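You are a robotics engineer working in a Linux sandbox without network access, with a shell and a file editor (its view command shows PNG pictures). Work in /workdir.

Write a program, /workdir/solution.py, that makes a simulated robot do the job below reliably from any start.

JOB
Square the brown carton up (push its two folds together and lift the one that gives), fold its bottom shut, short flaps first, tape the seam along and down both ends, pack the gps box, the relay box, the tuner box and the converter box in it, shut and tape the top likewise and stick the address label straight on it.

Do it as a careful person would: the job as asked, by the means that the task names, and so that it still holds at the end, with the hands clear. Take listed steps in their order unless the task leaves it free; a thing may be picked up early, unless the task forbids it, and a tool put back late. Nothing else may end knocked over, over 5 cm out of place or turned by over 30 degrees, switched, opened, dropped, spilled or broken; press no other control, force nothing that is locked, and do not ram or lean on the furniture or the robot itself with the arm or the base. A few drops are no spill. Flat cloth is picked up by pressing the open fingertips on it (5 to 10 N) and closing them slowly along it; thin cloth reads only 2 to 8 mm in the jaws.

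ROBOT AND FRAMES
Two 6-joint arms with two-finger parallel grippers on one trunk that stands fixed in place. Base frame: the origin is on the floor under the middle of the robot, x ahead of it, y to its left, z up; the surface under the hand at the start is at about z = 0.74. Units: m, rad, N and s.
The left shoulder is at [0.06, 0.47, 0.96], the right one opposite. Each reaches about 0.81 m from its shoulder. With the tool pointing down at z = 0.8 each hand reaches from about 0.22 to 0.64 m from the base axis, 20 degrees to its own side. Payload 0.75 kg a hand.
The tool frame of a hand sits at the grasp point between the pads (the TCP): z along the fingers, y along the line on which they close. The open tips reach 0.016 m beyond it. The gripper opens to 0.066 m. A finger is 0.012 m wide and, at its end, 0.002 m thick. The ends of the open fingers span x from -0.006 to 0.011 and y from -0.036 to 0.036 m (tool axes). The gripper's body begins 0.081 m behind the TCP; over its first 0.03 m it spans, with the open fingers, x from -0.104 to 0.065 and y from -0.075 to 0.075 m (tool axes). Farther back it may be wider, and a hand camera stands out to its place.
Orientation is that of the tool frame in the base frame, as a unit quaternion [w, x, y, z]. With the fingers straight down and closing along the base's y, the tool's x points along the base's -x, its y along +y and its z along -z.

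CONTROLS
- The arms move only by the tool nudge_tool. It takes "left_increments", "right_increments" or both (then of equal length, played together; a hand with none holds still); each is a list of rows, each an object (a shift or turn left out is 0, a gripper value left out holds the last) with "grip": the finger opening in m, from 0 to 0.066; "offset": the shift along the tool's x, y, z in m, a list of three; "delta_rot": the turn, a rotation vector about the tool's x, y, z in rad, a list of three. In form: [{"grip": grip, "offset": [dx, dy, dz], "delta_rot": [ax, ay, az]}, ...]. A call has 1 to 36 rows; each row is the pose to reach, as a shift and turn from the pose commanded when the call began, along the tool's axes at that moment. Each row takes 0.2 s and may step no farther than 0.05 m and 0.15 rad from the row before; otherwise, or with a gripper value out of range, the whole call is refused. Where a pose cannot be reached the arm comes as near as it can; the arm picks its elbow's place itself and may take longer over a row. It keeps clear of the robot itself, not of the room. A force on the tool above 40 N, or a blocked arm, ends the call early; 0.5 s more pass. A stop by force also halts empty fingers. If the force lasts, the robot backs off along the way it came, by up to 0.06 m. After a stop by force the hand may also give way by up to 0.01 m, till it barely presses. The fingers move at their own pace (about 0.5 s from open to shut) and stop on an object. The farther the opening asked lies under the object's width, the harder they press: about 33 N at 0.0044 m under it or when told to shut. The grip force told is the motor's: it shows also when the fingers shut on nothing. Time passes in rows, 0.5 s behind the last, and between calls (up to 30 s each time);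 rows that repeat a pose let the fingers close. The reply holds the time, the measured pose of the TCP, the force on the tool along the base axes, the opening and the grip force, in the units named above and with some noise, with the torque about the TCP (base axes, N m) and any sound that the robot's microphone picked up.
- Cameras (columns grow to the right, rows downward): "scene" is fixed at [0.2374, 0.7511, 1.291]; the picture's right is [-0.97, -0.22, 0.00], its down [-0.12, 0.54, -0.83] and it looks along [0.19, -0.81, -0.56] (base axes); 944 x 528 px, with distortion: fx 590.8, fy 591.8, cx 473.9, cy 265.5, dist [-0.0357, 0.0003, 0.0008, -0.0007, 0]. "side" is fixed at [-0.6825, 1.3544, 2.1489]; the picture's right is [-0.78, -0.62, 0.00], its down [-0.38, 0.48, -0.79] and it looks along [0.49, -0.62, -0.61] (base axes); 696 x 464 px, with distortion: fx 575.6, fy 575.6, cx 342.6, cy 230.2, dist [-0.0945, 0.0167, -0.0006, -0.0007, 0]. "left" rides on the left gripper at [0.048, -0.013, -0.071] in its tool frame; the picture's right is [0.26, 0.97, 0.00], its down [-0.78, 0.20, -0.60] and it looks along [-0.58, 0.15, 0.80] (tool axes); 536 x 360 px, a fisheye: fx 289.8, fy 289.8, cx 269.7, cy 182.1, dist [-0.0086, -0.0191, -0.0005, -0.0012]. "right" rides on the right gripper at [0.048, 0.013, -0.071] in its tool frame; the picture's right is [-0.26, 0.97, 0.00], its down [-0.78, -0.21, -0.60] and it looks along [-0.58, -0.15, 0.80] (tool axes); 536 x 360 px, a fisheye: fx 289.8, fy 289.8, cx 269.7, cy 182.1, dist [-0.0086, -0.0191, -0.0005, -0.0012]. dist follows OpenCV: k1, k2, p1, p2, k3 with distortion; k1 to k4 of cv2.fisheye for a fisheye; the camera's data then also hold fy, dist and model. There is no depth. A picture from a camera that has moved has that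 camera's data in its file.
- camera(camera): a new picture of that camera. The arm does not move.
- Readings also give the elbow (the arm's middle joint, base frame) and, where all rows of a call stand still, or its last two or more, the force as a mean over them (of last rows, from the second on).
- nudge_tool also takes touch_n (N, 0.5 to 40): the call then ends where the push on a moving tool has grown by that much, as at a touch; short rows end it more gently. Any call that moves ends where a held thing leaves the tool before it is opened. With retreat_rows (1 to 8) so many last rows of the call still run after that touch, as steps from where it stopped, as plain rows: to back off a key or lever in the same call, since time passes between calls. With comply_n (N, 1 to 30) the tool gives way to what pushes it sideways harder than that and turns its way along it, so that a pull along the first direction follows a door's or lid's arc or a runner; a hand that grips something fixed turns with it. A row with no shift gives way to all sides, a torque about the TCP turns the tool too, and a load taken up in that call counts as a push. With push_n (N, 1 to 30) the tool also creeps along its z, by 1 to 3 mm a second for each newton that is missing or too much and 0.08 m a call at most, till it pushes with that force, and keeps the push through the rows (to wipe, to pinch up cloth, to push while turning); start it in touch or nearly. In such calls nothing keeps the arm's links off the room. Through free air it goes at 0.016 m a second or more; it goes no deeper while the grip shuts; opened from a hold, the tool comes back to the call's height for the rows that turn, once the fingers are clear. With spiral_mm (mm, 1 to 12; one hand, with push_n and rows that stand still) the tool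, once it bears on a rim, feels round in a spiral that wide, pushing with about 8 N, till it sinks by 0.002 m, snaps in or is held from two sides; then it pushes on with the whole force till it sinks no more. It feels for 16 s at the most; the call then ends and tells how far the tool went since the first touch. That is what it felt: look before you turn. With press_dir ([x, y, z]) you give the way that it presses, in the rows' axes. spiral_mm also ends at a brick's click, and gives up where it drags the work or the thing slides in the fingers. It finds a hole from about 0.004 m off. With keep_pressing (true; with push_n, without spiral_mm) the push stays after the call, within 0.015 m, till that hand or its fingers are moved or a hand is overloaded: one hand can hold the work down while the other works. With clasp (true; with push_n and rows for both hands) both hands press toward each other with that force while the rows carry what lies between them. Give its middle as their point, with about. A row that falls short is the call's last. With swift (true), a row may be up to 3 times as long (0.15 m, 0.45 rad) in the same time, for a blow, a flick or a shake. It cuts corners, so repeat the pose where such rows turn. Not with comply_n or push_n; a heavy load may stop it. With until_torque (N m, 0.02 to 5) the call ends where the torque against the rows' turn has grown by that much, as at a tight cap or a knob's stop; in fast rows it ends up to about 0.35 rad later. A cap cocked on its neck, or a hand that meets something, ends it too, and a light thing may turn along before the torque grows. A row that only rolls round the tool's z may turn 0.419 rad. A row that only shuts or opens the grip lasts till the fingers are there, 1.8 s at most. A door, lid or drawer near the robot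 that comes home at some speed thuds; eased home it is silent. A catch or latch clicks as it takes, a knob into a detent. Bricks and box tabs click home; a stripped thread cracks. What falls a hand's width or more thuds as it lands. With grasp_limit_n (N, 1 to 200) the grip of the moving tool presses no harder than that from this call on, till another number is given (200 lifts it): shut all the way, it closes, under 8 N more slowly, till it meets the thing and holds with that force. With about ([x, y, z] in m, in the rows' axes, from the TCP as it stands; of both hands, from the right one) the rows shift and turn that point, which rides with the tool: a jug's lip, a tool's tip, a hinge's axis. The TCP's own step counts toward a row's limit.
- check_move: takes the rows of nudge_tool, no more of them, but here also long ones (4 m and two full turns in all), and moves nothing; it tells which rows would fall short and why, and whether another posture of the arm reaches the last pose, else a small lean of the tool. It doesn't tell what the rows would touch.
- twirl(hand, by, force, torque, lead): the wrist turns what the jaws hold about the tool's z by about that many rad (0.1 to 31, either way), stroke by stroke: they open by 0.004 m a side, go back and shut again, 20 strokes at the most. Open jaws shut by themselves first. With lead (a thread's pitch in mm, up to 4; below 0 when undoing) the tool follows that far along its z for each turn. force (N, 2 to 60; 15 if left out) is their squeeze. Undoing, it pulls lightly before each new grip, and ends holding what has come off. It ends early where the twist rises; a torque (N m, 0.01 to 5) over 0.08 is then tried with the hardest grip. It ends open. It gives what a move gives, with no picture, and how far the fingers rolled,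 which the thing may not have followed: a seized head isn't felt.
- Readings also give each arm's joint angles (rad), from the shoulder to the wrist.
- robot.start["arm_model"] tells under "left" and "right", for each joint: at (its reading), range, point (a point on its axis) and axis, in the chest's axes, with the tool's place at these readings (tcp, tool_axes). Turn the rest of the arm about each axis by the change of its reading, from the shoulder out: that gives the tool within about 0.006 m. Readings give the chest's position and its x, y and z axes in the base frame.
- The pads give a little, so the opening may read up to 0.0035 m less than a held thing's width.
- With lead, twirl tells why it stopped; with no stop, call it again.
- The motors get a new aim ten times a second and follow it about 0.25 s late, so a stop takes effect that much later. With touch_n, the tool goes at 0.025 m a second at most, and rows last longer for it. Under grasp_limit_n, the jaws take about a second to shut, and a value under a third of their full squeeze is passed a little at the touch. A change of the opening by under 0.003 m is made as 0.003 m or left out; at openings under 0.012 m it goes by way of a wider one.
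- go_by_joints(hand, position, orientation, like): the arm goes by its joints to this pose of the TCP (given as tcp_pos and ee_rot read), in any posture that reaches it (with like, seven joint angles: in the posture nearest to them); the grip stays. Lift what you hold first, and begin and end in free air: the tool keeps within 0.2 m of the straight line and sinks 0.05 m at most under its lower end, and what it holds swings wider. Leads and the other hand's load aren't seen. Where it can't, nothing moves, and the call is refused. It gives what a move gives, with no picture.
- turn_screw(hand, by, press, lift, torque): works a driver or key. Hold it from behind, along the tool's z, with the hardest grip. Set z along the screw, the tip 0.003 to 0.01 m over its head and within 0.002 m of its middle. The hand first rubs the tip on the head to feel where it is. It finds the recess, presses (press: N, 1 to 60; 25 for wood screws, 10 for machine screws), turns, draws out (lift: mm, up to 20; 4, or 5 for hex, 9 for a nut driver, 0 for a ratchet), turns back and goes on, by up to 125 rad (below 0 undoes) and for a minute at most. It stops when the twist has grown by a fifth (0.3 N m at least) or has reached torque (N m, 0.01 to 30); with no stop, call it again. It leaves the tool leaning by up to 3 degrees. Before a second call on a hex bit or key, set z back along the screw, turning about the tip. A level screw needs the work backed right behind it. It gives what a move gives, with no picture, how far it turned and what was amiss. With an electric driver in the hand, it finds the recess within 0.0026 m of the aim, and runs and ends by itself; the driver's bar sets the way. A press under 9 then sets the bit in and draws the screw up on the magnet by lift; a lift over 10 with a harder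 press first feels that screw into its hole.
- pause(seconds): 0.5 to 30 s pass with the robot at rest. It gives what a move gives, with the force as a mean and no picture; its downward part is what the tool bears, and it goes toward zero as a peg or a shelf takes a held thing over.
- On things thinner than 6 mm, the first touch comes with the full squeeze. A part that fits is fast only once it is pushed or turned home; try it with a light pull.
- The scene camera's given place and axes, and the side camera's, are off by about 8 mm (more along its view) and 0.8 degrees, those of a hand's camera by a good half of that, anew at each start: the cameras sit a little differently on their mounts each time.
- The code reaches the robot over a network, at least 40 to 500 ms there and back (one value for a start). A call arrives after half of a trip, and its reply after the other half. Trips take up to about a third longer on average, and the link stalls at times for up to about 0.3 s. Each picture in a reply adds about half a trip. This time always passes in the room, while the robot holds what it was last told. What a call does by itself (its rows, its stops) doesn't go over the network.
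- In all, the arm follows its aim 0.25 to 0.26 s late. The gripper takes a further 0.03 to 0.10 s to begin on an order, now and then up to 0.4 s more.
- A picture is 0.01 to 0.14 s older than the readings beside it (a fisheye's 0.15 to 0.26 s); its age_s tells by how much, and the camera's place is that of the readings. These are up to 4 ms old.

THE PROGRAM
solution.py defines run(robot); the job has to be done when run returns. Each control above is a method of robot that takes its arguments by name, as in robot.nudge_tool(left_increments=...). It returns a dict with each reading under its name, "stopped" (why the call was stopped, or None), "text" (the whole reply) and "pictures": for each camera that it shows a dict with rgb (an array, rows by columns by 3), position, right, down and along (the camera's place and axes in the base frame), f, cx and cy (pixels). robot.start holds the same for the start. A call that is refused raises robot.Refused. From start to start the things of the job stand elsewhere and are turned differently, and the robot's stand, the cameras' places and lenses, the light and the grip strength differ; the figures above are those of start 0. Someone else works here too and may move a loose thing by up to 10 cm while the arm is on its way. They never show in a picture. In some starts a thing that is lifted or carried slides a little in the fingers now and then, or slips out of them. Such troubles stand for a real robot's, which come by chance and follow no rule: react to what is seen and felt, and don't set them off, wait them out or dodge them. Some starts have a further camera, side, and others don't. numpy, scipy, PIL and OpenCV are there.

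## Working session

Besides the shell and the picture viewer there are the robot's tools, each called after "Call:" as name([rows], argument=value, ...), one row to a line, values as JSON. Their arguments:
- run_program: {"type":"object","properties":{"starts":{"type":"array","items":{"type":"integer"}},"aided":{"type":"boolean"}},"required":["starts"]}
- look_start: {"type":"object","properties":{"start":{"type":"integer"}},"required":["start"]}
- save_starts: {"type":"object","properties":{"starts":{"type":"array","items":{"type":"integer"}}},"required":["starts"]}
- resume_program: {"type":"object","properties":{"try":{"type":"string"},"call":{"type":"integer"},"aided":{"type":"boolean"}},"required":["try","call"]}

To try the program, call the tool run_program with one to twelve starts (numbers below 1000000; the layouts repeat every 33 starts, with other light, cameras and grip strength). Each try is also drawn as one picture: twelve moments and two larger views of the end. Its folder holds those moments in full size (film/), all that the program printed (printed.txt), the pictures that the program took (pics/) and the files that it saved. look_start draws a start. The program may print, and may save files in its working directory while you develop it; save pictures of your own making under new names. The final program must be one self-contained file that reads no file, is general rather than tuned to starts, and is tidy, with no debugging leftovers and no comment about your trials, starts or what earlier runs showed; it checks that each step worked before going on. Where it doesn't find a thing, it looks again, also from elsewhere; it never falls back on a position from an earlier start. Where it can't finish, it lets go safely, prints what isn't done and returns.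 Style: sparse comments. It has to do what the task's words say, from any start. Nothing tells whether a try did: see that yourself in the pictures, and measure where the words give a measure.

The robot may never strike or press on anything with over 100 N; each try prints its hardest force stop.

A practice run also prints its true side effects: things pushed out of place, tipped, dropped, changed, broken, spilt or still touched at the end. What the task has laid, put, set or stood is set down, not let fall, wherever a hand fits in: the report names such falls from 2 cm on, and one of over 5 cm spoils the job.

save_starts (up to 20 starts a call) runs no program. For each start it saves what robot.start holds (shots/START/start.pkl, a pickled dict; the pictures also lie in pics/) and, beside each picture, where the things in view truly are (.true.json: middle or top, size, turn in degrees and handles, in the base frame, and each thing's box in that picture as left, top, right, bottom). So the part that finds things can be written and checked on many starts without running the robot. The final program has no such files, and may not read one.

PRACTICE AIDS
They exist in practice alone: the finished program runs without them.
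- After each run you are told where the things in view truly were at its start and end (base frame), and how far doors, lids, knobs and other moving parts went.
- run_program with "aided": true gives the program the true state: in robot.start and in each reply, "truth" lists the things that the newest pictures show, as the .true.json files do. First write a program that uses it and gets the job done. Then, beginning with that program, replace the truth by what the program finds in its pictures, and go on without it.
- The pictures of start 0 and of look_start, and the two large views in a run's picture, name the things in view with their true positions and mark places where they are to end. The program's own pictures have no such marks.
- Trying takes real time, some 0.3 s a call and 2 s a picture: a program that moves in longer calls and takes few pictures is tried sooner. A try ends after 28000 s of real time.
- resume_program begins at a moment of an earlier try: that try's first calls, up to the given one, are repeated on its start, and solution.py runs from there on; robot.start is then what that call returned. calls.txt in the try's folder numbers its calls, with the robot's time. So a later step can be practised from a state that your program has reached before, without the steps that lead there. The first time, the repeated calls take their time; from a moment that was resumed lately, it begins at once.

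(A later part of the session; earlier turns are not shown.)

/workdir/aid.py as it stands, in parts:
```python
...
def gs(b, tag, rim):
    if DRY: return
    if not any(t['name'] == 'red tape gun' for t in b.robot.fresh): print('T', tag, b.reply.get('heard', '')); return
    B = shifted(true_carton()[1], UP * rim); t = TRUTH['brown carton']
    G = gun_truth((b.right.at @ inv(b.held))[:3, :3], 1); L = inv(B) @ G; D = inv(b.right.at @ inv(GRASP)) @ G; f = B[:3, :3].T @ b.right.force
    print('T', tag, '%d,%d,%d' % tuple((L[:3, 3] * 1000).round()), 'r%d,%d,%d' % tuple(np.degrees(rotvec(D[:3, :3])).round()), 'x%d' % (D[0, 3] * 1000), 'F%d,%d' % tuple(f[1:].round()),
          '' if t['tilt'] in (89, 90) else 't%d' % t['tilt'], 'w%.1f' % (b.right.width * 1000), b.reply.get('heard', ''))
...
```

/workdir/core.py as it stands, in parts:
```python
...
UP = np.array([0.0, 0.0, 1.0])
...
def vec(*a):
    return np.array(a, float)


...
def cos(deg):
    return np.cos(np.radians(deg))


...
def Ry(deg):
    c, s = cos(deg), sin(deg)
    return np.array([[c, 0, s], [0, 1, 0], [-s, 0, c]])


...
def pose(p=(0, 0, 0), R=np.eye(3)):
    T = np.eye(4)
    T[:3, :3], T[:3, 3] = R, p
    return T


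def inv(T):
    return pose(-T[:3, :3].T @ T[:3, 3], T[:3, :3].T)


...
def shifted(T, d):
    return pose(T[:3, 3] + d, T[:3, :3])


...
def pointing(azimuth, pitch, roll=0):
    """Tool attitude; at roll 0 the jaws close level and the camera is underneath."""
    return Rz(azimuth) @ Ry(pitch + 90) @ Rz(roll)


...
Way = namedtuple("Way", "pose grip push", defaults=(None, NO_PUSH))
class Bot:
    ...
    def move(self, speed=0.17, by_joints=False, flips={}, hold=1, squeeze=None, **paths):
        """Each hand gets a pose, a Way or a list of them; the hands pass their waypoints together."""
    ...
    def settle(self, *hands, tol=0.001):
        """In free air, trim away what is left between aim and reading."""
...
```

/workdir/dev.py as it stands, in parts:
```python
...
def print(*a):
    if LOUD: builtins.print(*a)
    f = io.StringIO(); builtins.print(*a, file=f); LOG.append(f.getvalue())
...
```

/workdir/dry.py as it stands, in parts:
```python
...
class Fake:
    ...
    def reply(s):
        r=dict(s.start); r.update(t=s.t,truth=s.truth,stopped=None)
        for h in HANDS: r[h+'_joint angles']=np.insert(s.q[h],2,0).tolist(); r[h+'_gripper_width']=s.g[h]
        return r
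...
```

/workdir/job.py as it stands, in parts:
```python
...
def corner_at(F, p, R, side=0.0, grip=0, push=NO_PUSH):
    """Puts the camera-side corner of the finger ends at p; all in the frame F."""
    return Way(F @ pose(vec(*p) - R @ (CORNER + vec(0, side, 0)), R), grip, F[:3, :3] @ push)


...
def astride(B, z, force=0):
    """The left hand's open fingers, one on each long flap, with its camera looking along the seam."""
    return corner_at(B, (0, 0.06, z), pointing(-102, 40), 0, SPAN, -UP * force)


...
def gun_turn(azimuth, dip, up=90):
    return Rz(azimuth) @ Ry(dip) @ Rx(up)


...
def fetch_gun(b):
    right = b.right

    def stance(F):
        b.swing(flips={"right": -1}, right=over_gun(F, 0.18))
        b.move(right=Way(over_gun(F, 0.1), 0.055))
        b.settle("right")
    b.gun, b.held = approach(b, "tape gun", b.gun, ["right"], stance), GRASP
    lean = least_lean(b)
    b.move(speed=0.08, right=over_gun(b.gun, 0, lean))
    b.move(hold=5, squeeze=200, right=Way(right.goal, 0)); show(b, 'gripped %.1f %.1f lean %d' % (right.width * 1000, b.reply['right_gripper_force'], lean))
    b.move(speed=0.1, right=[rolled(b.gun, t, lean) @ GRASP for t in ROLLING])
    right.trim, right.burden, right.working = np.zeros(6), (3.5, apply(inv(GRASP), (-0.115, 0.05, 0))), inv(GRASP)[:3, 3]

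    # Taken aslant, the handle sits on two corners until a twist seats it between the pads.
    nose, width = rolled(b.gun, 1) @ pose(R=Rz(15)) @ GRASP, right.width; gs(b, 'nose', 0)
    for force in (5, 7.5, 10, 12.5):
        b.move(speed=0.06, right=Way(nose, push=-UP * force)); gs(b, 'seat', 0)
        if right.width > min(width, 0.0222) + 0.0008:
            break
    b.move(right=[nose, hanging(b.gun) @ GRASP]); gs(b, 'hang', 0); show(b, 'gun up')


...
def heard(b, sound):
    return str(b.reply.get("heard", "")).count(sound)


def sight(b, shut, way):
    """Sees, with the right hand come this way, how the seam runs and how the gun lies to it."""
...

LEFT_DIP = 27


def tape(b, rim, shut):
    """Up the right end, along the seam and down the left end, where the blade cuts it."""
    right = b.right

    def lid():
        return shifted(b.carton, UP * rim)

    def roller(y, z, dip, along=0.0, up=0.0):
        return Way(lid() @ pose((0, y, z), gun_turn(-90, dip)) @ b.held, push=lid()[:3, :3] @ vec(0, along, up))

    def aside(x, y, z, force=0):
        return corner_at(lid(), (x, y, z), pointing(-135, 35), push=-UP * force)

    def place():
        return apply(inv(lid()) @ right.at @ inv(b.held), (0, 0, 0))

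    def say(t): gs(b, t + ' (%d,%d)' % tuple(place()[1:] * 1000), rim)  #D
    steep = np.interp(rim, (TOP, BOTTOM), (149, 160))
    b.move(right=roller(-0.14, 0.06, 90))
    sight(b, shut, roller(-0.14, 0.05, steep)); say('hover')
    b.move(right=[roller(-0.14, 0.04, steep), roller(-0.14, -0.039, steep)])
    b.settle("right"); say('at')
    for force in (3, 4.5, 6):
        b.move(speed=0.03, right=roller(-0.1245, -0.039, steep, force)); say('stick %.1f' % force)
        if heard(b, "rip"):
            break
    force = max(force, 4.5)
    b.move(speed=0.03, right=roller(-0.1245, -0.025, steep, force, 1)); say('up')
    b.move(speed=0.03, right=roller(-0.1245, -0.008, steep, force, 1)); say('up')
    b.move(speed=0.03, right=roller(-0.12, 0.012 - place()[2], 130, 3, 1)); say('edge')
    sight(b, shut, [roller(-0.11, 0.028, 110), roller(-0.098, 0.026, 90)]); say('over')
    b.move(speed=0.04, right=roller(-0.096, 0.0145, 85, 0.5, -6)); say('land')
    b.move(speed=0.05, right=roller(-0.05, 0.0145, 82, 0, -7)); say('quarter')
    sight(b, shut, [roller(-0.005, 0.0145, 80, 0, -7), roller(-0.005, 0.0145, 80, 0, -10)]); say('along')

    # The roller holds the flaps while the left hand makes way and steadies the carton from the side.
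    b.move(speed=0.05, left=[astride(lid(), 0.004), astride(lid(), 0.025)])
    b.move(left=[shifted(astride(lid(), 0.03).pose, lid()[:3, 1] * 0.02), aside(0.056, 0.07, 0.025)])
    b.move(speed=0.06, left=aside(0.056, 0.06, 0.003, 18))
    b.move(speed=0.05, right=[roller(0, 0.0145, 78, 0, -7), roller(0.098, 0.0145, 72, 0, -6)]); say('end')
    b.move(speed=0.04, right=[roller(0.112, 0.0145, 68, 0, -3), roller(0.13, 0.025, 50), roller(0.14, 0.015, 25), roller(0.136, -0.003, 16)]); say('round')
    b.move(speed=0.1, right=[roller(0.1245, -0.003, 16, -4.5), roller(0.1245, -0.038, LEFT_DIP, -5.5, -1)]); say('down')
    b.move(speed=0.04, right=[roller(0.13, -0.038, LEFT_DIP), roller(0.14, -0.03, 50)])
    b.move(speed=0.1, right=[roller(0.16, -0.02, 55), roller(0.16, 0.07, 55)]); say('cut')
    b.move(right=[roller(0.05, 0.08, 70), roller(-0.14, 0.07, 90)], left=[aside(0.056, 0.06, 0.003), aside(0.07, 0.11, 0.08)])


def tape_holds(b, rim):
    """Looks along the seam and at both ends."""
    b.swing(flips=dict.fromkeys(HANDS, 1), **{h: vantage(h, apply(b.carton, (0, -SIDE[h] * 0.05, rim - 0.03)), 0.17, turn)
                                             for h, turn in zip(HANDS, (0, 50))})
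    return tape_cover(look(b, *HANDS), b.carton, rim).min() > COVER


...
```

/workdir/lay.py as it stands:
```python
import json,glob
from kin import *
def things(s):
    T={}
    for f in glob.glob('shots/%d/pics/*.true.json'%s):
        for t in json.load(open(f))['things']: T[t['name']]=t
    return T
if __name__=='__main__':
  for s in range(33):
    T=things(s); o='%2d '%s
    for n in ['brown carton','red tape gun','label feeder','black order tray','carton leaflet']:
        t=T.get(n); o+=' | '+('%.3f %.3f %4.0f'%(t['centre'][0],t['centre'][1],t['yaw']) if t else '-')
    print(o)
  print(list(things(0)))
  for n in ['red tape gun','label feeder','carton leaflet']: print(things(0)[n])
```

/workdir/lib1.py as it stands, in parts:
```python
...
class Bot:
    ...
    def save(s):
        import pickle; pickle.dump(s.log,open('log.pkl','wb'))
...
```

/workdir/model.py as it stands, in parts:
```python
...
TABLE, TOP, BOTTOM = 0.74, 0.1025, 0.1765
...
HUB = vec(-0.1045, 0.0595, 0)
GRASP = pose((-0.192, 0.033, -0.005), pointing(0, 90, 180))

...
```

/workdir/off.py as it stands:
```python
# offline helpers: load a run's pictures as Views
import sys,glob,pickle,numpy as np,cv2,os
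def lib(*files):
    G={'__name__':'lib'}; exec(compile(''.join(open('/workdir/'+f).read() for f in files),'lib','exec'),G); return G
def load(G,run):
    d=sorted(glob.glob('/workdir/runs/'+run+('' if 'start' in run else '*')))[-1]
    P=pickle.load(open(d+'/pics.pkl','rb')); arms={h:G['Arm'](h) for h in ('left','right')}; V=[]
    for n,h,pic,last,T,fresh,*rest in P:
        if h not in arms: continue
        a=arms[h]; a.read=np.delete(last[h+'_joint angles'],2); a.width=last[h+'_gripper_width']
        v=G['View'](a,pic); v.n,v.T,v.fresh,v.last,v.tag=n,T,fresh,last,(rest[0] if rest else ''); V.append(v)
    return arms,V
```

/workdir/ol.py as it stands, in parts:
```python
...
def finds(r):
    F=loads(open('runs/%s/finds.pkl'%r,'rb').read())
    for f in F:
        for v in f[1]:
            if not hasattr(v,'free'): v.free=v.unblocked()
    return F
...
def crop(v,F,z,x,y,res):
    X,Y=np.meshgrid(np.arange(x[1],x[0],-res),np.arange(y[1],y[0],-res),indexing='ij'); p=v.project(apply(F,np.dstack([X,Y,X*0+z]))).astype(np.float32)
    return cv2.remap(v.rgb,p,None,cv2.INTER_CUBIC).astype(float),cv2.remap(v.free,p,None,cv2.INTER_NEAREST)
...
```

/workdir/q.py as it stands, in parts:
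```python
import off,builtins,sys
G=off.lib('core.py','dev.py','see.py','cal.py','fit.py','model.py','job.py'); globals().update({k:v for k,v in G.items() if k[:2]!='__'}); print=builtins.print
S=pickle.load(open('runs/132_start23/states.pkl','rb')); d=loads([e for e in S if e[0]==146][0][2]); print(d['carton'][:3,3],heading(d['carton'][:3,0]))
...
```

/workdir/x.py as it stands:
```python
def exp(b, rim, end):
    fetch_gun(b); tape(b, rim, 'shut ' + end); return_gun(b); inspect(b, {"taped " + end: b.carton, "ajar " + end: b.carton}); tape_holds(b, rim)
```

```bash
cd /workdir; for s in 35 36 37 38 40 41 43 44; do grep -h gripped runs/138_start$s/log.txt | head -1 | cut -c1-40; done
```

```text
gripped 22.5 26.1 [145 t302] l1,-3,2 F0,
gripped 22.3 32.2 [144 t303] l1,-1,4 F0,
gripped 22.5 32.7 [144 t309] l2,-1,2 F0,
gripped 22.6 20.8 [143 t317] l0,1,1 F0,1
gripped 22.4 24.9 [143 t294] l1,-4,2 F0,
gripped 22.4 33.1 [144 t294] l4,0,0 F-1,
```

```bash
cd /workdir; ./tl 139 40; python3 - <<'E'
import pickle,glob
for s in range(33):
    d=pickle.load(open('shots/%d/start.pkl'%s,'rb'))
    if s==0: print([k for k in d])
print(d['text'][:1500])
E
```

```text
gRped 22.3 20.6 lean 5;nose -112,-351,15 r0,-9,1 w1.7;seat -111,-348,15 r0,-9,1 w1.7;seat -112,-347,14 r0,-9,2 w1.7;seat -110,-345,13 r0,-8,4 w2.3;seat -110,-346,14 r1,-8,6 w2.9;hang -163,-279,119 r1,-8,1 w1.7; held 14.8 r0.4,-9.8;hover (-140,49) -12,-138,48 r0,-8,1 w1.7;at (-140,-39) 1,-140,-41 r0,-8,1 w1.7;s3.0 (-128,-41) -1,-128,-43 r0,-8,1 w1.7 R;up (-124,-27) 0,-128,-43 r-1,-8,5 w2.6;up (-122,-12) 0,-127,-36 r-1,-8,8 w3.2 R;edge (-103,30) 5,-125,4 r1,-7,10 w3.9; held 13.5 r-0.4,-8.7;over (-96,23) -5,-100,18 r-4,-8,1 w1.7;land (-97,18) 0,-102,14 r0,-8,1 w1.7 snapR;quarter (-61,18) -1,-64,14 r0,-8,0 w1.7 R; held 16.1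 r-0.2,-9.9;along (-15,18) -1,-20,14 r1,-9,0 w1.7;end (89,18) -1,83,14 r-1,-10,1 w1.7 RR;round (137,-3) -2,131,-6 r0,-10,-1 w1.7 R;down (106,-41) 1,127,-76 r0,-9,-12 w4.8;cut (161,67) -2,195,47 r-1,-9,-12 w4.8 snap; cover 7778888880300;

['stopped', 'text', 't', 'left_tcp_pos', 'left_ee_rot', 'left_ft_force', 'left_wrist_torque', 'left_gripper_width', 'left_gripper_force', 'left_joint angles', 'left_elbow', 'right_tcp_pos', 'right_ee_rot', 'right_ft_force', 'right_wrist_torque', 'right_gripper_width', 'right_gripper_force', 'right_joint angles', 'right_elbow', 'chest position', 'chest axes', 'pictures', 'arm_model']
t: 0.0
left_tcp_pos: [0.4147, 0.3235, 1.0315]
left_ee_rot: [-0.007, 0.0, 1.0, 0.003]
left_ft_force: [0.9, -1.1, -0.3]
left_wrist_torque: [-0.02, 0.02, 0.02]
left_gripper_width: 0.066
left_gripper_force: 0.0
left_joint angles: [0.391, 0.094, 0.0, 1.548, 0.002, 1.515, 0.389]
left_elbow: [0.1409, 0.437, 1.2529]
right_tcp_pos: [0.348, -0.0562, 0.9904]
right_ee_rot: [-0.004, -0.002, 1.0, -0.007]
right_ft_force: [-0.2, -0.7, -0.3]
right_wrist_torque: [0.01, -0.02, 0.01]
right_gripper_width: 0.066
right_gripper_force: 0.0
right_joint angles: [0.963, 0.55, 0.0, 1.005, 0.0, 1.606, 0.958]
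right_elbow: [0.1789, -0.2999, 1.185]
chest position: [-0.0001, -0.0, 0.9601]
chest axes: [[1.0, 0.0004, 0.0], [-0.0004, 1.0, 0.0], [0.0, 0.0, 1.0]]
```

```bash
cd /workdir; tail -12 runs/138_start38/log.txt | cut -c1-260; ls runs/138_start38 runs/138_start38/film; tail -8 runs/138_start38/calls.txt | cut -c1-200; grep -n "def tape" -A45 job_137.py | sed -n 28,46p | cut -c1-200
```

```text
MOVED 167 red tape gun [0.415, -0.084, 1.079] -49.0 [0.324, 0.002, 1.08] -43.0 0.05
T end (90,15) -3,88,14 r-2,7,1 x1 F-2,3  w21.6 rip, rip
T round (136,-5) -7,135,-4 r-1,7,0 x0 F-5,-3  w21.6 rip
T stick 2.5 (128,-6) -5,127,-8 r-1,7,0 x0 F9,-6  w21.6 rip
T down 10 (128,-21) -3,127,-22 r0,7,0 x0 F-2,-3  w21.6 rip
T down 25 (128,-29) -5,127,-30 r0,6,0 x0 F3,-1  w21.6 
T down 33 (128,-42) -5,127,-43 r0,6,0 x0 F1,-3  w21.6 rip
T cut (161,66) -4,162,63 r0,7,-1 x0 F1,-6  w21.6 snap
MOVED 175 red tape gun [0.245, 0.078, 1.124] -45.0 [0.528, -0.191, 1.125] -136.0 0.06
STOP 176 nudge_tool stopped in row 5 (right hand): the held thing left the tool; the commanded pose is now the measured one ['make_bottom', 'close', 'return_gun', 'move', 'play']
EXTRA thud the held thing left the tool; the commanded pose is now the measured one
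['459,run', '1676,run', '1647,make_bottom', '1494,close', '1387,return_gun', '322,move', '288,play'] <run_path>.Stopped: stopped in row 5 (right hand): the held thing left the tool; the commanded pose is now the measured one
runs/138_start38:
calls.txt
film
film.png
finds.pkl
log.txt
pics
printed.txt
solution.py
states.pkl

runs/138_start38/film:
00_0s.png
01_19s.png
02_38s.png
03_83s.png
04_106s.png
05_128s.png
06_165s.png
07_200s.png
08_245s.png
09_291s.png
10_342s.png
11_388s.png
170 370.1 s nudge_tool
171 371.6 s nudge_tool
172 373.1 s nudge_tool
173 377.6 s nudge_tool
174 379.7 s nudge_tool
175 385.1 s nudge_tool
176 387.5 s nudge_tool
177 388.3 s go_by_joints
428-    b.settle("right"); say('at')
429-    force = stick(-0.1245, -0.04, 144)
430-    b.move(speed=0.03, right=roller(-0.1245, -0.025, 144, force, 1)); say('up')
431-    b.move(speed=0.03, right=roller(-0.1245, -0.008, 144, force, 1)); say('up')
432-    b.move(speed=0.03, right=roller(-0.12, 0.012 - place()[2], 130, 3, 1)); say('edge')
433-    sight(b, shut, [roller(-0.11, 0.028, 110), roller(-0.104, 0.024, 90)]); say('over')
434-    b.move(speed=0.04, right=roller(-0.104, 0.0145, 85, 0, -6)); say('land')
435-    b.move(speed=0.05, right=roller(-0.05, 0.0145, 82, 0, -7)); say('quarter')
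436-    sight(b, shut, [roller(-0.005, 0.0145, 80, 0, -7), roller(-0.005, 0.0145, 80, 0, -10)]); say('along')
437-
438-    # The roller holds the flaps while the left hand makes way and steadies the carton from the side.
439-    b.move(speed=0.05, left=[astride(lid(), 0.004), astride(lid(), 0.025)])
440-    b.move(left=[shifted(astride(lid(), 0.03).pose, lid()[:3, 1] * 0.02), aside(0.056, 0.07, 0.025)])
441-    b.move(speed=0.06, left=aside(0.056, 0.06, 0.003, 18))
442-    b.move(speed=0.05, right=[roller(0, 0.0145, 78, 0, -7), roller(0.098, 0.0145, 72, 0, -6)]); say('end')
443-    b.move(speed=0.04, right=[roller(0.112, 0.0145, 68, 0, -3), roller(0.13, 0.025, 50), roller(0.14, 0.015, 25), roller(0.136, -0.003, 16)]); say('round')
444-    z, width, force = -0.003, right.width, stick(0.1245, -0.003, 16)
445-    for _ in range(7):
446-        depth = 0.004 + 13 * max(right.width - width, 0) - place()[2]
```

```bash
cd /workdir; sed -n 410,455p job_137.py | cut -c1-190 | grep -v "^$" | sed -n '6,14p;35,46p'; cat runs/138_start38/printed.txt | cut -c1-300 | tail -30
```

```text
            b.move(speed=0.03, right=roller(y, z, dip, -force * np.sign(y))); say('stick %.1f' % force)
            if heard(b, "rip"):
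                break
        return max(force, 4)
    def place():
        return apply(inv(lid()) @ right.at @ inv(b.held), (0, 0, 0))
    def say(t): gs(b, t + ' (%d,%d)' % tuple(place()[1:] * 1000), rim)  #D
    sight(b, shut, roller(-0.1, 0.05, 90), roller(-0.1, 0.125, 175)); say('hover')
    b.move(right=[roller(-0.15, 0.04, 150), roller(-0.14, -0.04, 144)])
        z -= min(0.012, 0.044 - depth)
        dip = np.interp(rim + z, (0.06, 0.1, 0.14), (27, 16, 12))
        b.move(speed=0.02, right=roller(0.1245, z, dip, -force, -1)); say('down %d' % (depth * 1000))
    b.move(speed=0.04, right=[roller(0.13, z, dip), roller(0.14, -0.03, 50)])
    b.move(speed=0.1, right=[roller(0.16, -0.02, 55), roller(0.16, 0.07, 55)]); say('cut')
    b.move(right=[roller(0.05, 0.08, 70), roller(-0.14, 0.07, 90)], left=[aside(0.056, 0.06, 0.003), aside(0.07, 0.11, 0.08)])
STOP 176 nudge_tool stopped in row 5 (right hand): the held thing left the tool; the commanded pose is now the measured one ['make_bottom', 'close', 'return_gun', 'move', 'play']
EXTRA thud the held thing left the tool; the commanded pose is now the measured one
['459,run', '1676,run', '1647,make_bottom', '1494,close', '1387,return_gun', '322,move', '288,play'] <run_path>.Stopped: stopped in row 5 (right hand): the held thing left the tool; the commanded pose is now the measured one
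```

View /workdir/runs/138_start38/film/11_388s.png

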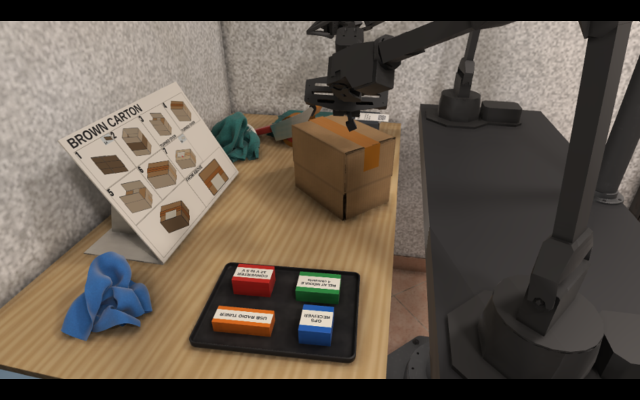

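```bash
cd /workdir; python3 - <<'E'
from PIL import Image
im=Image.open('runs/138_start38/film.png'); print(im.size)
w,h=im.size
im.crop((0,int(h*0.6),w,h)).save('v/a.png')
E
sed -n 165,178p runs/138_start38/calls.txt; grep -E "gripped|gun up|MOVED" runs/138_start38/log.txt | cut -c1-120 | head
```

```text
(1280, 1000)
165 352.1 s nudge_tool
166 354.6 s nudge_tool
167 358.5 s nudge_tool
168 366.5 s nudge_tool
169 367.8 s nudge_tool
170 370.1 s nudge_tool
171 371.6 s nudge_tool
172 373.1 s nudge_tool
173 377.6 s nudge_tool
174 379.7 s nudge_tool
175 385.1 s nudge_tool
176 387.5 s nudge_tool
177 388.3 s go_by_joints
MOVED 74 brown carton [0.45, -0.057, 0.761] -87.0 [0.445, -0.056, 0.742] -90.0 0.21
gripped 22.5 32.7 [144 t309] l2,-1,2 F0,1,29 r1,1,0 F0,0,5 |
gun up [146 t317] l2,0,1 F1,0,28 r0,1,1 F5,-1,-6 |
MOVED 161 red tape gun [0.449, -0.119, 1.078] -46.0 [0.415, -0.085, 1.079] -48.0 0.06
MOVED 167 red tape gun [0.415, -0.084, 1.079] -49.0 [0.324, 0.002, 1.08] -43.0 0.05
MOVED 175 red tape gun [0.245, 0.078, 1.124] -45.0 [0.528, -0.191, 1.125] -136.0 0.06
```

View /workdir/v/a.png

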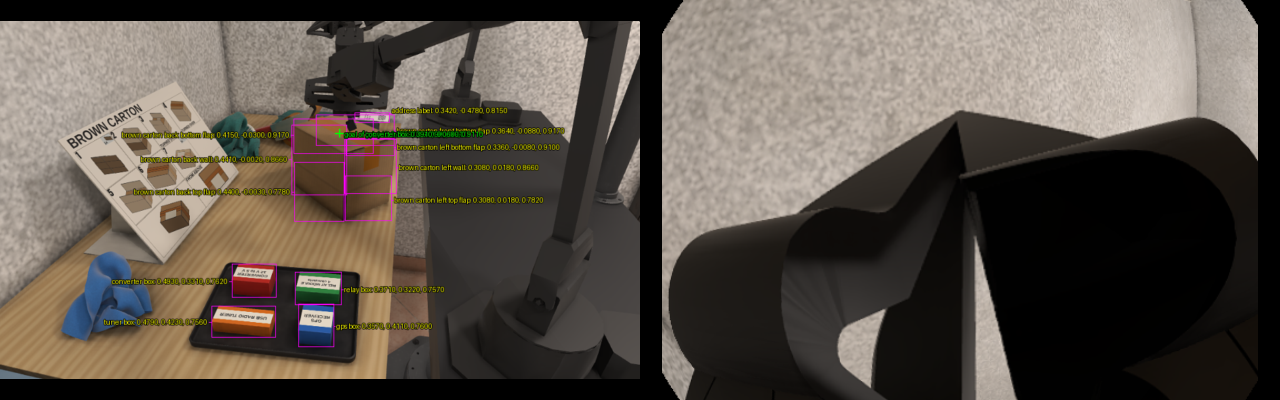

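```bash
cd /workdir; cp job.py job_139.py; python3 - <<'E'
import re
s=open('job.py').read()
a=s.index('LEFT_DIP = 27'); e=s.index('def tape_holds')
new='''def tape(b, rim, shut):
    """Up the right end, along the seam and down the left end, where the blade cuts it."""
    right, pitch = b.right, np.interp(b.reply["right_gripper_force"], (22, 28), (18, 0)) * (rim == TOP)

    def lid():
        return shifted(b.carton, UP * rim)

    def roller(y, z, dip, along=0.0, up=0.0, pitch=0.0):
        gun = pose((0, 0, -0.02), Ry(pitch)) @ pose((0, y, z + 0.02), gun_turn(-90, dip))
        return Way(lid() @ gun @ b.held, push=lid()[:3, :3] @ vec(0, along, up))

    # The higher the hand is over the roller, the less force it takes to wrench the handle round in the grip.
    def on_wall(y, z, force=0.0):
        lowest, lean = (0.175 - 0.0018 * pitch, pitch) if y > 0 else (0.126, 0)
        slope = np.degrees(np.arcsin(max((lowest - rim - z) / cos(lean), 0.02) / 0.185))
        return roller(y, z, (slope if y > 0 else 180 - slope) - 10.3, -np.sign(y) * force, 0, lean)

    def stick(y, z):
        for force in (3, 4.2, 5.4):
            b.move(speed=0.03, right=on_wall(y, z, force)); say('stick %.1f' % force)
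            if heard(b, "rip"):
                break
        return max(force, 4.2)

    def aside(x, y, z, force=0):
        return corner_at(lid(), (x, y, z), pointing(-135, 35), push=-UP * force)

    def height():
        return (inv(lid()) @ right.at @ inv(b.held))[2, 3]

    def say(t): gs(b, t + ' (%d,%d)' % tuple((inv(lid()) @ right.at @ inv(b.held))[1:3, 3] * 1000), rim)  #D
    b.move(right=roller(-0.14, 0.06, 90))
    sight(b, shut, roller(-0.14, 0.05, 155)); say('hover')
    b.move(right=[on_wall(-0.14, 0.03), on_wall(-0.14, -0.039)])
    b.settle("right"); say('at')
    force = stick(-0.1245, -0.039)
    for z in (-0.026, -0.013, 0):
        b.move(speed=0.03, right=on_wall(-0.1245, z, force)); say('up')
    b.move(speed=0.03, right=roller(-0.12, 0.018 - height(), 150, 2)); say('edge')
    sight(b, shut, [roller(-0.11, 0.028, 115), roller(-0.098, 0.026, 90)]); say('over')
    for y in (-0.096, -0.088, -0.08):
        b.move(speed=0.04, right=roller(y, 0.0145, 85, 0.5, -6)); say('land')
        if height() > 0.009:
            break
        b.move(speed=0.06, right=[roller(-0.125, 0.03, 90), roller(y + 0.008, 0.028, 90)])
    b.move(speed=0.05, right=roller(-0.05, 0.0145, 82, 0, -7)); say('quarter')
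    sight(b, shut, [roller(-0.005, 0.0145, 80, 0, -7), roller(-0.005, 0.0145, 80, 0, -10)]); say('along')

    # The roller holds the flaps while the left hand makes way and steadies the carton from the side.
    b.move(speed=0.05, left=[astride(lid(), 0.004), astride(lid(), 0.025)])
    b.move(left=[shifted(astride(lid(), 0.03).pose, lid()[:3, 1] * 0.02), aside(0.056, 0.07, 0.025)])
    b.move(speed=0.06, left=aside(0.056, 0.06, 0.003, 18))
    b.move(speed=0.05, right=[roller(0, 0.0145, 78, 0, -7), roller(0.098, 0.0145, 72, 0, -6)]); say('end')
    b.move(speed=0.04, right=[roller(0.112, 0.0145, 68, 0, -3), roller(0.13, 0.025, 50), roller(0.14, 0.015, 25), on_wall(0.136, -0.003)]); say('round')
    force = stick(0.1245, -0.003)
    for z in (-0.015, -0.027, -0.039):
        b.move(speed=0.025, right=on_wall(0.1245, z, force)); say('down')
    b.move(speed=0.04, right=[on_wall(0.132, -0.039), roller(0.14, -0.03, 50)])
    b.move(speed=0.1, right=[roller(0.16, -0.02, 55), roller(0.16, 0.07, 55)]); say('cut')
    b.move(right=[roller(0.05, 0.08, 70), roller(-0.14, 0.07, 90)], left=[aside(0.056, 0.06, 0.003), aside(0.07, 0.11, 0.08)])


'''
s=s[:a]+new+s[e:]
s=s.replace("right.burden, right.working = np.zeros(6), (3.5,","right.burden, right.working = np.zeros(6), (3.5,")
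open('job.py','w').write(s)
m=open('model.py').read()
m=m.replace("GRASP = pose((-0.192,","GRASP = pose((-0.182,")
open('model.py','w').write(m)
d=open('dry.py').read()
d=d.replace("r[h+'_gripper_width']=s.g[h]","r[h+'_gripper_width']=s.g[h]; r[h+'_gripper_force']=float(os.environ.get('F',20))")
open('dry.py','w').write(d)
E
./go; LOW=0.0 python3 dry.py 3 4 6 7
```

```text
3 t855 l M12.9@522 q5 3.05@291 r M13.7@840 q5 2.99@384 ymin -0.57@760 gun 12.8 13.2
   DRY platform -4 t411 ['stand_up:1223'] <- seen lying carton [224 t
   DRY platform -4 t414 ['nip:1201'] <- seen lying carton [224 t
4 t857 l M12.9@524 q5 3.05@291 r M13.7@847 q5 2.99@384 ymin -0.57@763 gun 12.8 13.2
   DRY platform -4 t412 ['stand_up:1223'] <- seen lying carton [224 t
   DRY platform -4 t414 ['nip:1201'] <- seen lying carton [224 t
6 t857 l M13.0@443 q5 3.05@290 r M13.7@842 q5 2.99@384 ymin -0.51@19 gun 12.8 13.2
   DRY platform -4 t412 ['stand_up:1223'] <- seen lying carton [224 t
   DRY platform -4 t414 ['nip:1201'] <- seen lying carton [224 t
7 t846 l M12.9@519 q5 3.05@290 r M13.7@836 q5 2.99@382 ymin -0.51@19 gun 12.8 13.2
   DRY platform -8 t113 ['stand_up:1223'] <- == make_square [78 t107]
   DRY platform -8 t115 ['nip:1201'] <- == make_square [78 t107]
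   DRY platform -4 t410 ['stand_up:1223'] <- seen lying carton [224 t
   DRY platform -4 t412 ['nip:1201'] <- seen lying carton [224 t
```

```bash
cd /workdir; X=x.py ./go 138_start40 133 'exp(b, BOTTOM, "bottom")'
```

```text
(no output)
```

Call:
resume_program(try="138_start40", call=133, aided=true)

```text
start 40: the program ran to its end; ended at 447 s after 63 calls; force stops 0; side effects: none; picture: runs/140_start40/film.png
truly, at the start (base frame, m): brown carton middle [0.374, 0.02, 0.742], turned -82.0 degrees; gps box middle [0.399, 0.399, 0.76], turned -124.0 degrees; brown carton inside top [0.329, 0.014, 0.818], turned -82.0 degrees; relay box middle [0.355, 0.32, 0.757], turned -124.0 degrees; tuner box middle [0.503, 0.333, 0.756], turned -124.0 degrees; converter box middle [0.456, 0.252, 0.762], turned -124.0 degrees; address label middle [0.333, -0.476, 0.815], turned -84.0 degrees; brown carton back bottom flap middle [0.307, -0.141, 0.751], turned to 0.0 degrees (shut 90.0, open 0.0); brown carton front bottom flap middle [0.286, 0.008, 0.742], turned to 0.0 degrees (shut 90.0, open 0.0); brown carton left bottom flap middle [0.284, 0.043, 0.748], turned to 0.0 degrees (shut 90.0, open 0.0); brown carton back wall middle [0.395, -0.128, 0.751], turned to 178.0 degrees (shut 90.0, open 0.0); black order tray middle [0.43, 0.324, 0.747], turned -124.0 degrees; brown carton left wall middle [0.369, 0.055, 0.748], turned to 2.0 degrees (shut 90.0, open 0.0); brown carton left top flap middle [0.453, 0.067, 0.748], turned to 0.0 degrees (shut 90.0, open 0.0); brown carton back top flap middle [0.483, -0.115, 0.751], turned to 0.0 degrees (shut 90.0, open 0.0); brown carton front top flap middle [0.461, 0.033, 0.742], turned to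 0.0 degrees (shut 90.0, open 0.0)
truly, at the end (base frame, m): brown carton middle [0.341, -0.123, 0.866], turned -42.0 degrees; gps box middle [0.399, 0.399, 0.76], turned -124.0 degrees; brown carton inside top [0.393, -0.066, 0.911], turned -42.0 degrees; relay box middle [0.355, 0.32, 0.757], turned -124.0 degrees; tuner box middle [0.503, 0.333, 0.756], turned -124.0 degrees; converter box middle [0.456, 0.252, 0.762], turned -124.0 degrees; address label middle [0.333, -0.476, 0.815], turned -84.0 degrees; brown carton left bottom flap middle [0.337, -0.014, 0.912], turned to 92.2 degrees (shut 90.0, open 0.0); brown carton right bottom flap middle [0.445, -0.114, 0.913], turned to 90.9 degrees (shut 90.0, open 0.0); brown carton left wall middle [0.308, 0.011, 0.866], turned to 91.8 degrees (shut 90.0, open 0.0); brown carton front bottom flap middle [0.367, -0.094, 0.917], turned to 90.3 degrees (shut 90.0, open 0.0); brown carton right wall middle [0.474, -0.139, 0.866], turned to 91.8 degrees (shut 90.0, open 0.0); brown carton back bottom flap middle [0.415, -0.034, 0.917], turned to 90.4 degrees (shut 90.0, open 0.0); brown carton back wall middle [0.44, -0.005, 0.866], turned to 88.2 degrees (shut 90.0, open 0.0); red tape gun middle [0.456, -0.29, 0.769], turned -8.0 degrees; brown carton left top flap middle [0.308, 0.011, 0.782], turned to 0.0 degrees (shut 90.0, open 0.0)
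truly, parts that move: brown carton back bottom flap turns from 90 (shut) to 0 (open) degrees: 0 at the start, 0 to 90.5 on the way, 90.4 at the end; brown carton front bottom flap turns from 90 (shut) to 0 (open) degrees: 0 at the start, 0 to 90.4 on the way, 90.3 at the end; brown carton left bottom flap turns from 90 (shut) to 0 (open) degrees: 0 at the start, 0 to 94.8 on the way, 92.2 at the end; brown carton back wall turns from 90 (shut) to 0 (open) degrees: 178 at the start, 88.2 to 178 on the way, 88.2 at the end; brown carton left wall turns from 90 (shut) to 0 (open) degrees: 2 at the start, 2 to 91.8 on the way, 91.8 at the end; brown carton left top flap turns from 90 (shut) to 0 (open) degrees: 0 at the start, 0 to 0 on the way, 0 at the end; brown carton back top flap turns from 90 (shut) to 0 (open) degrees: 0 at the start, 0 to 5.7 on the way, 1.9 at the end; brown carton front top flap turns from 90 (shut) to 0 (open) degrees: 0 at the start, 0 to 1.6 on the way, 1.3 at the end
```

```bash
cd /workdir; ./tl 140 40; grep -E "find|seen" runs/140_start40/log.txt | cut -c1-120
```

```text
gRped 22.6 21.1 lean 5;nose -94,-345,13 r-1,2,0 w2.0;seat -93,-343,14 r0,2,1 w2.0;seat -95,-343,14 r-1,1,2 w2.0;seat -94,-340,12 r-1,2,2 w2.3;seat -94,-342,14 r-1,2,6 w2.9;hang -143,-282,114 r-1,3,0 w2.0; held -8.8 r-0.2,2.0;hover (-139,48) 10,-135,46 r0,3,0 w1.7;at (-139,-41) -1,-134,-45 r0,3,1 w1.7;s3.0 (-133,-40) -1,-128,-44 r0,3,1 w1.7 R;up (-131,-32) -3,-128,-43 r-1,3,3 w2.0;up (-130,-21) -5,-128,-40 r-2,3,5 w2.6;up (-129,-8) -8,-127,-31 r-2,2,6 w2.9 R;edge (-122,24) -9,-127,1 r-2,2,7 w3.2 R; held -13.0 r-0.7,3.8;over (-97,23) -1,-100,15 r-2,5,1 w1.7;land (-97,22) -1,-98,14 r0,4,-1 w1.7 R;quarter (-62,21) -5,-67,14 r0,3,1 w1.7 R; held -5.1 r1.1,1.1;along (-14,21) -5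,-18,14 r1,2,0 w1.7;end (89,21) -4,84,14 r-2,0,0 w1.7 RR;round (140,-3) 5,126,-6 r0,3,-1 w1.7;s3.0 (138,-3) 3,126,-8 r1,2,-2 w2.0 R;down (137,-12) 1,125,-18 r1,1,-2 w2.0 R;down (137,-23) 1,126,-29 r1,2,-2 w2.0;down (134,-38) 0,126,-53 r1,1,-4 w2.6 R;cut (161,69) 4,169,55 r1,2,-4 w2.6 snap; cover 7777788886588;

   find tape gun: ok (587 .83 .96 .77) err 0,-6,1 -0.7
   find tape gun: ok (572 .86 .65 .66) err 2,-5,1 -0.5
   find shut bottom: ok (699 .48 .91) err 0,-8,1 -1.1
   find shut bottom: ok (724 .52 .87) err 0,-13,1 0.3
   find shut bottom: ok (531 .41 .71) err 0,-7,1 -1.0
   find taped bottom: ok (1330 .49 .76 .85) (707 .35 .76) err 1,-4,1 -0.3
seen taped bottom [192 t438] l0,1,-2 F0,1,-1 r1,2,-2 F-1,-3,-2 | rbf=91
```

```bash
cd /workdir; cat ol.py | cut -c1-220; python3 - <<'E'
from ol import *
F=finds('138_start35')
for i,f in enumerate(F):
    if f[0]=='look' and f[2][1]>255: print(i,f[2],len(f[1]),end='; ')
E
```

```text
import off,sys,glob,builtins,time
G=off.lib('core.py','dev.py','see.py','cal.py','fit.py','model.py'); globals().update({k:v for k,v in G.items() if k[:2]!='__'}); print=builtins.print
st=pickle.load(open('shots/1/start.pkl','rb'))
def nominal(h):
    a=Arm(h); a.read=np.delete(st[h+'_joint angles'],2); a.width=0.066; View(a,st['pictures'][h]); return a.mount
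def finds(r):
    F=loads(open('runs/%s/finds.pkl'%r,'rb').read())
    for f in F:
        for v in f[1]:
            if not hasattr(v,'free'): v.free=v.unblocked()
    return F
def ortho(v,z=0.74,x=(0.2,0.8),y=(-0.55,0.55),res=0.001):
    X,Y=np.meshgrid(np.arange(x[1],x[0],-res),np.arange(y[1],y[0],-res),indexing='ij'); p=v.project(np.dstack([X,Y,X*0+z])).astype(np.float32)
    return cv2.remap(v.rgb,p,None,cv2.INTER_CUBIC),cv2.remap(v.free,p,None,cv2.INTER_NEAREST)
def sheet(ims,cols,name='v/a.png'):
    ims=list(ims)+[ims[0]*0]*(-len(ims)%cols); cv2.imwrite(name,np.vstack([np.hstack(ims[i:i+cols]) for i in range(0,len(ims),cols)])[...,::-1])
def draw(v,shape,F,col=(0,255,255),im=None,k=1):
    im=cv2.resize(v.rgb,None,fx=k,fy=k,interpolation=cv2.INTER_CUBIC) if im is None else im
    eye=(inv(F)@v.frame)[:3,3]; E=shape.edges; ok=unhidden(E.reshape(-1,3),np.array(shape.faces),eye).reshape(-1,2).all(1)
    P=(v.project(apply(F,E[ok]))+0.5)*k-0.5
    for a,c in P: m=(a+c)/2; d=(c-a)*0.2; cv2.line(im,((m-d)*16).astype(int).tolist(),((m+d)*16).astype(int).tolist(),col,1,cv2.LINE_AA,4)
    for n,S in shape.spots.items():
        for p in (v.project(apply(F,S[unhidden(S,np.array(shape.faces),eye)]))+0.5)*k-0.5: cv2.circle(im,p.astype(int).tolist(),1,(255,0,255),-1)
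    return im
def err(T,F): D=inv(T)@F; return np.r_[D[:3,3]*1000,wrap(heading(D[:3,0]),180)].round(1)

def crop(v,F,z,x,y,res):
    X,Y=np.meshgrid(np.arange(x[1],x[0],-res),np.arange(y[1],y[0],-res),indexing='ij'); p=v.project(apply(F,np.dstack([X,Y,X*0+z]))).astype(np.float32)
    return cv2.remap(v.rgb,p,None,cv2.INTER_CUBIC).astype(float),cv2.remap(v.free,p,None,cv2.INTER_NEAREST)
def mean(views,F,*a):
    c=[crop(v,F,*a) for v in views]; S=np.array([np.where(m[...,None]>0,i,np.nan) for i,m in c if m.mean()>0.5]); return np.uint8(np.clip(np.nan_to_num(np.nanmedian(S,0)),0,255))
import warnings; warnings.simplefilter('ignore')
def tbox(T,name): t=T[name+' box']; return pose((*t['centre'][:2],t['foot_top_z'][0]),Rz(t['yaw']+(0 if name=='gps' else 90)))
def cartons(r):
    taped_=False
    for i,f in enumerate(finds(r)):
        if f[0]=='held': taped_=True
        if f[0]!='carton' or len(f[1])>6: continue
        s=f[3][0].replace('half shut','tucked')
        if not s.startswith('shut'): taped_=False
        yield i,(s.replace('shut','taped') if taped_ else s),f[3][1],f[1],f[4]
64 ('seek', 259) 1; 66 ('approach', 264) 1; 68 ('pack', 272) 1; 69 ('seek', 281) 2; 71 ('seek', 285) 1; 73 ('approach', 289) 1; 75 ('pack', 297) 1; 76 ('seek', 306) 2; 78 ('seek', 310) 1; 80 ('approach', 315) 1; 82 ('pack', 322) 1; 83 ('seek', 330) 2; 85 ('seek', 343) 2; 87 ('seek', 354) 2; 89 ('seek', 368) 1; 91 ('seek', 371) 1; 93 ('approach', 376) 1; 95 ('sight', 384) 1; 98 ('sight', 393) 1; 101 ('sight', 398) 1; 104 ('seek', 420) 2; 106 ('tape_holds', 424) 2; 108 ('seek', 427) 1; 110 ('approach', 433) 1; 112 ('take_label', 438) 1; 113 ('stick_label', 441) 1; 115 ('stick_label', 447) 2; 116 ('seek', 465) 2; 
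```

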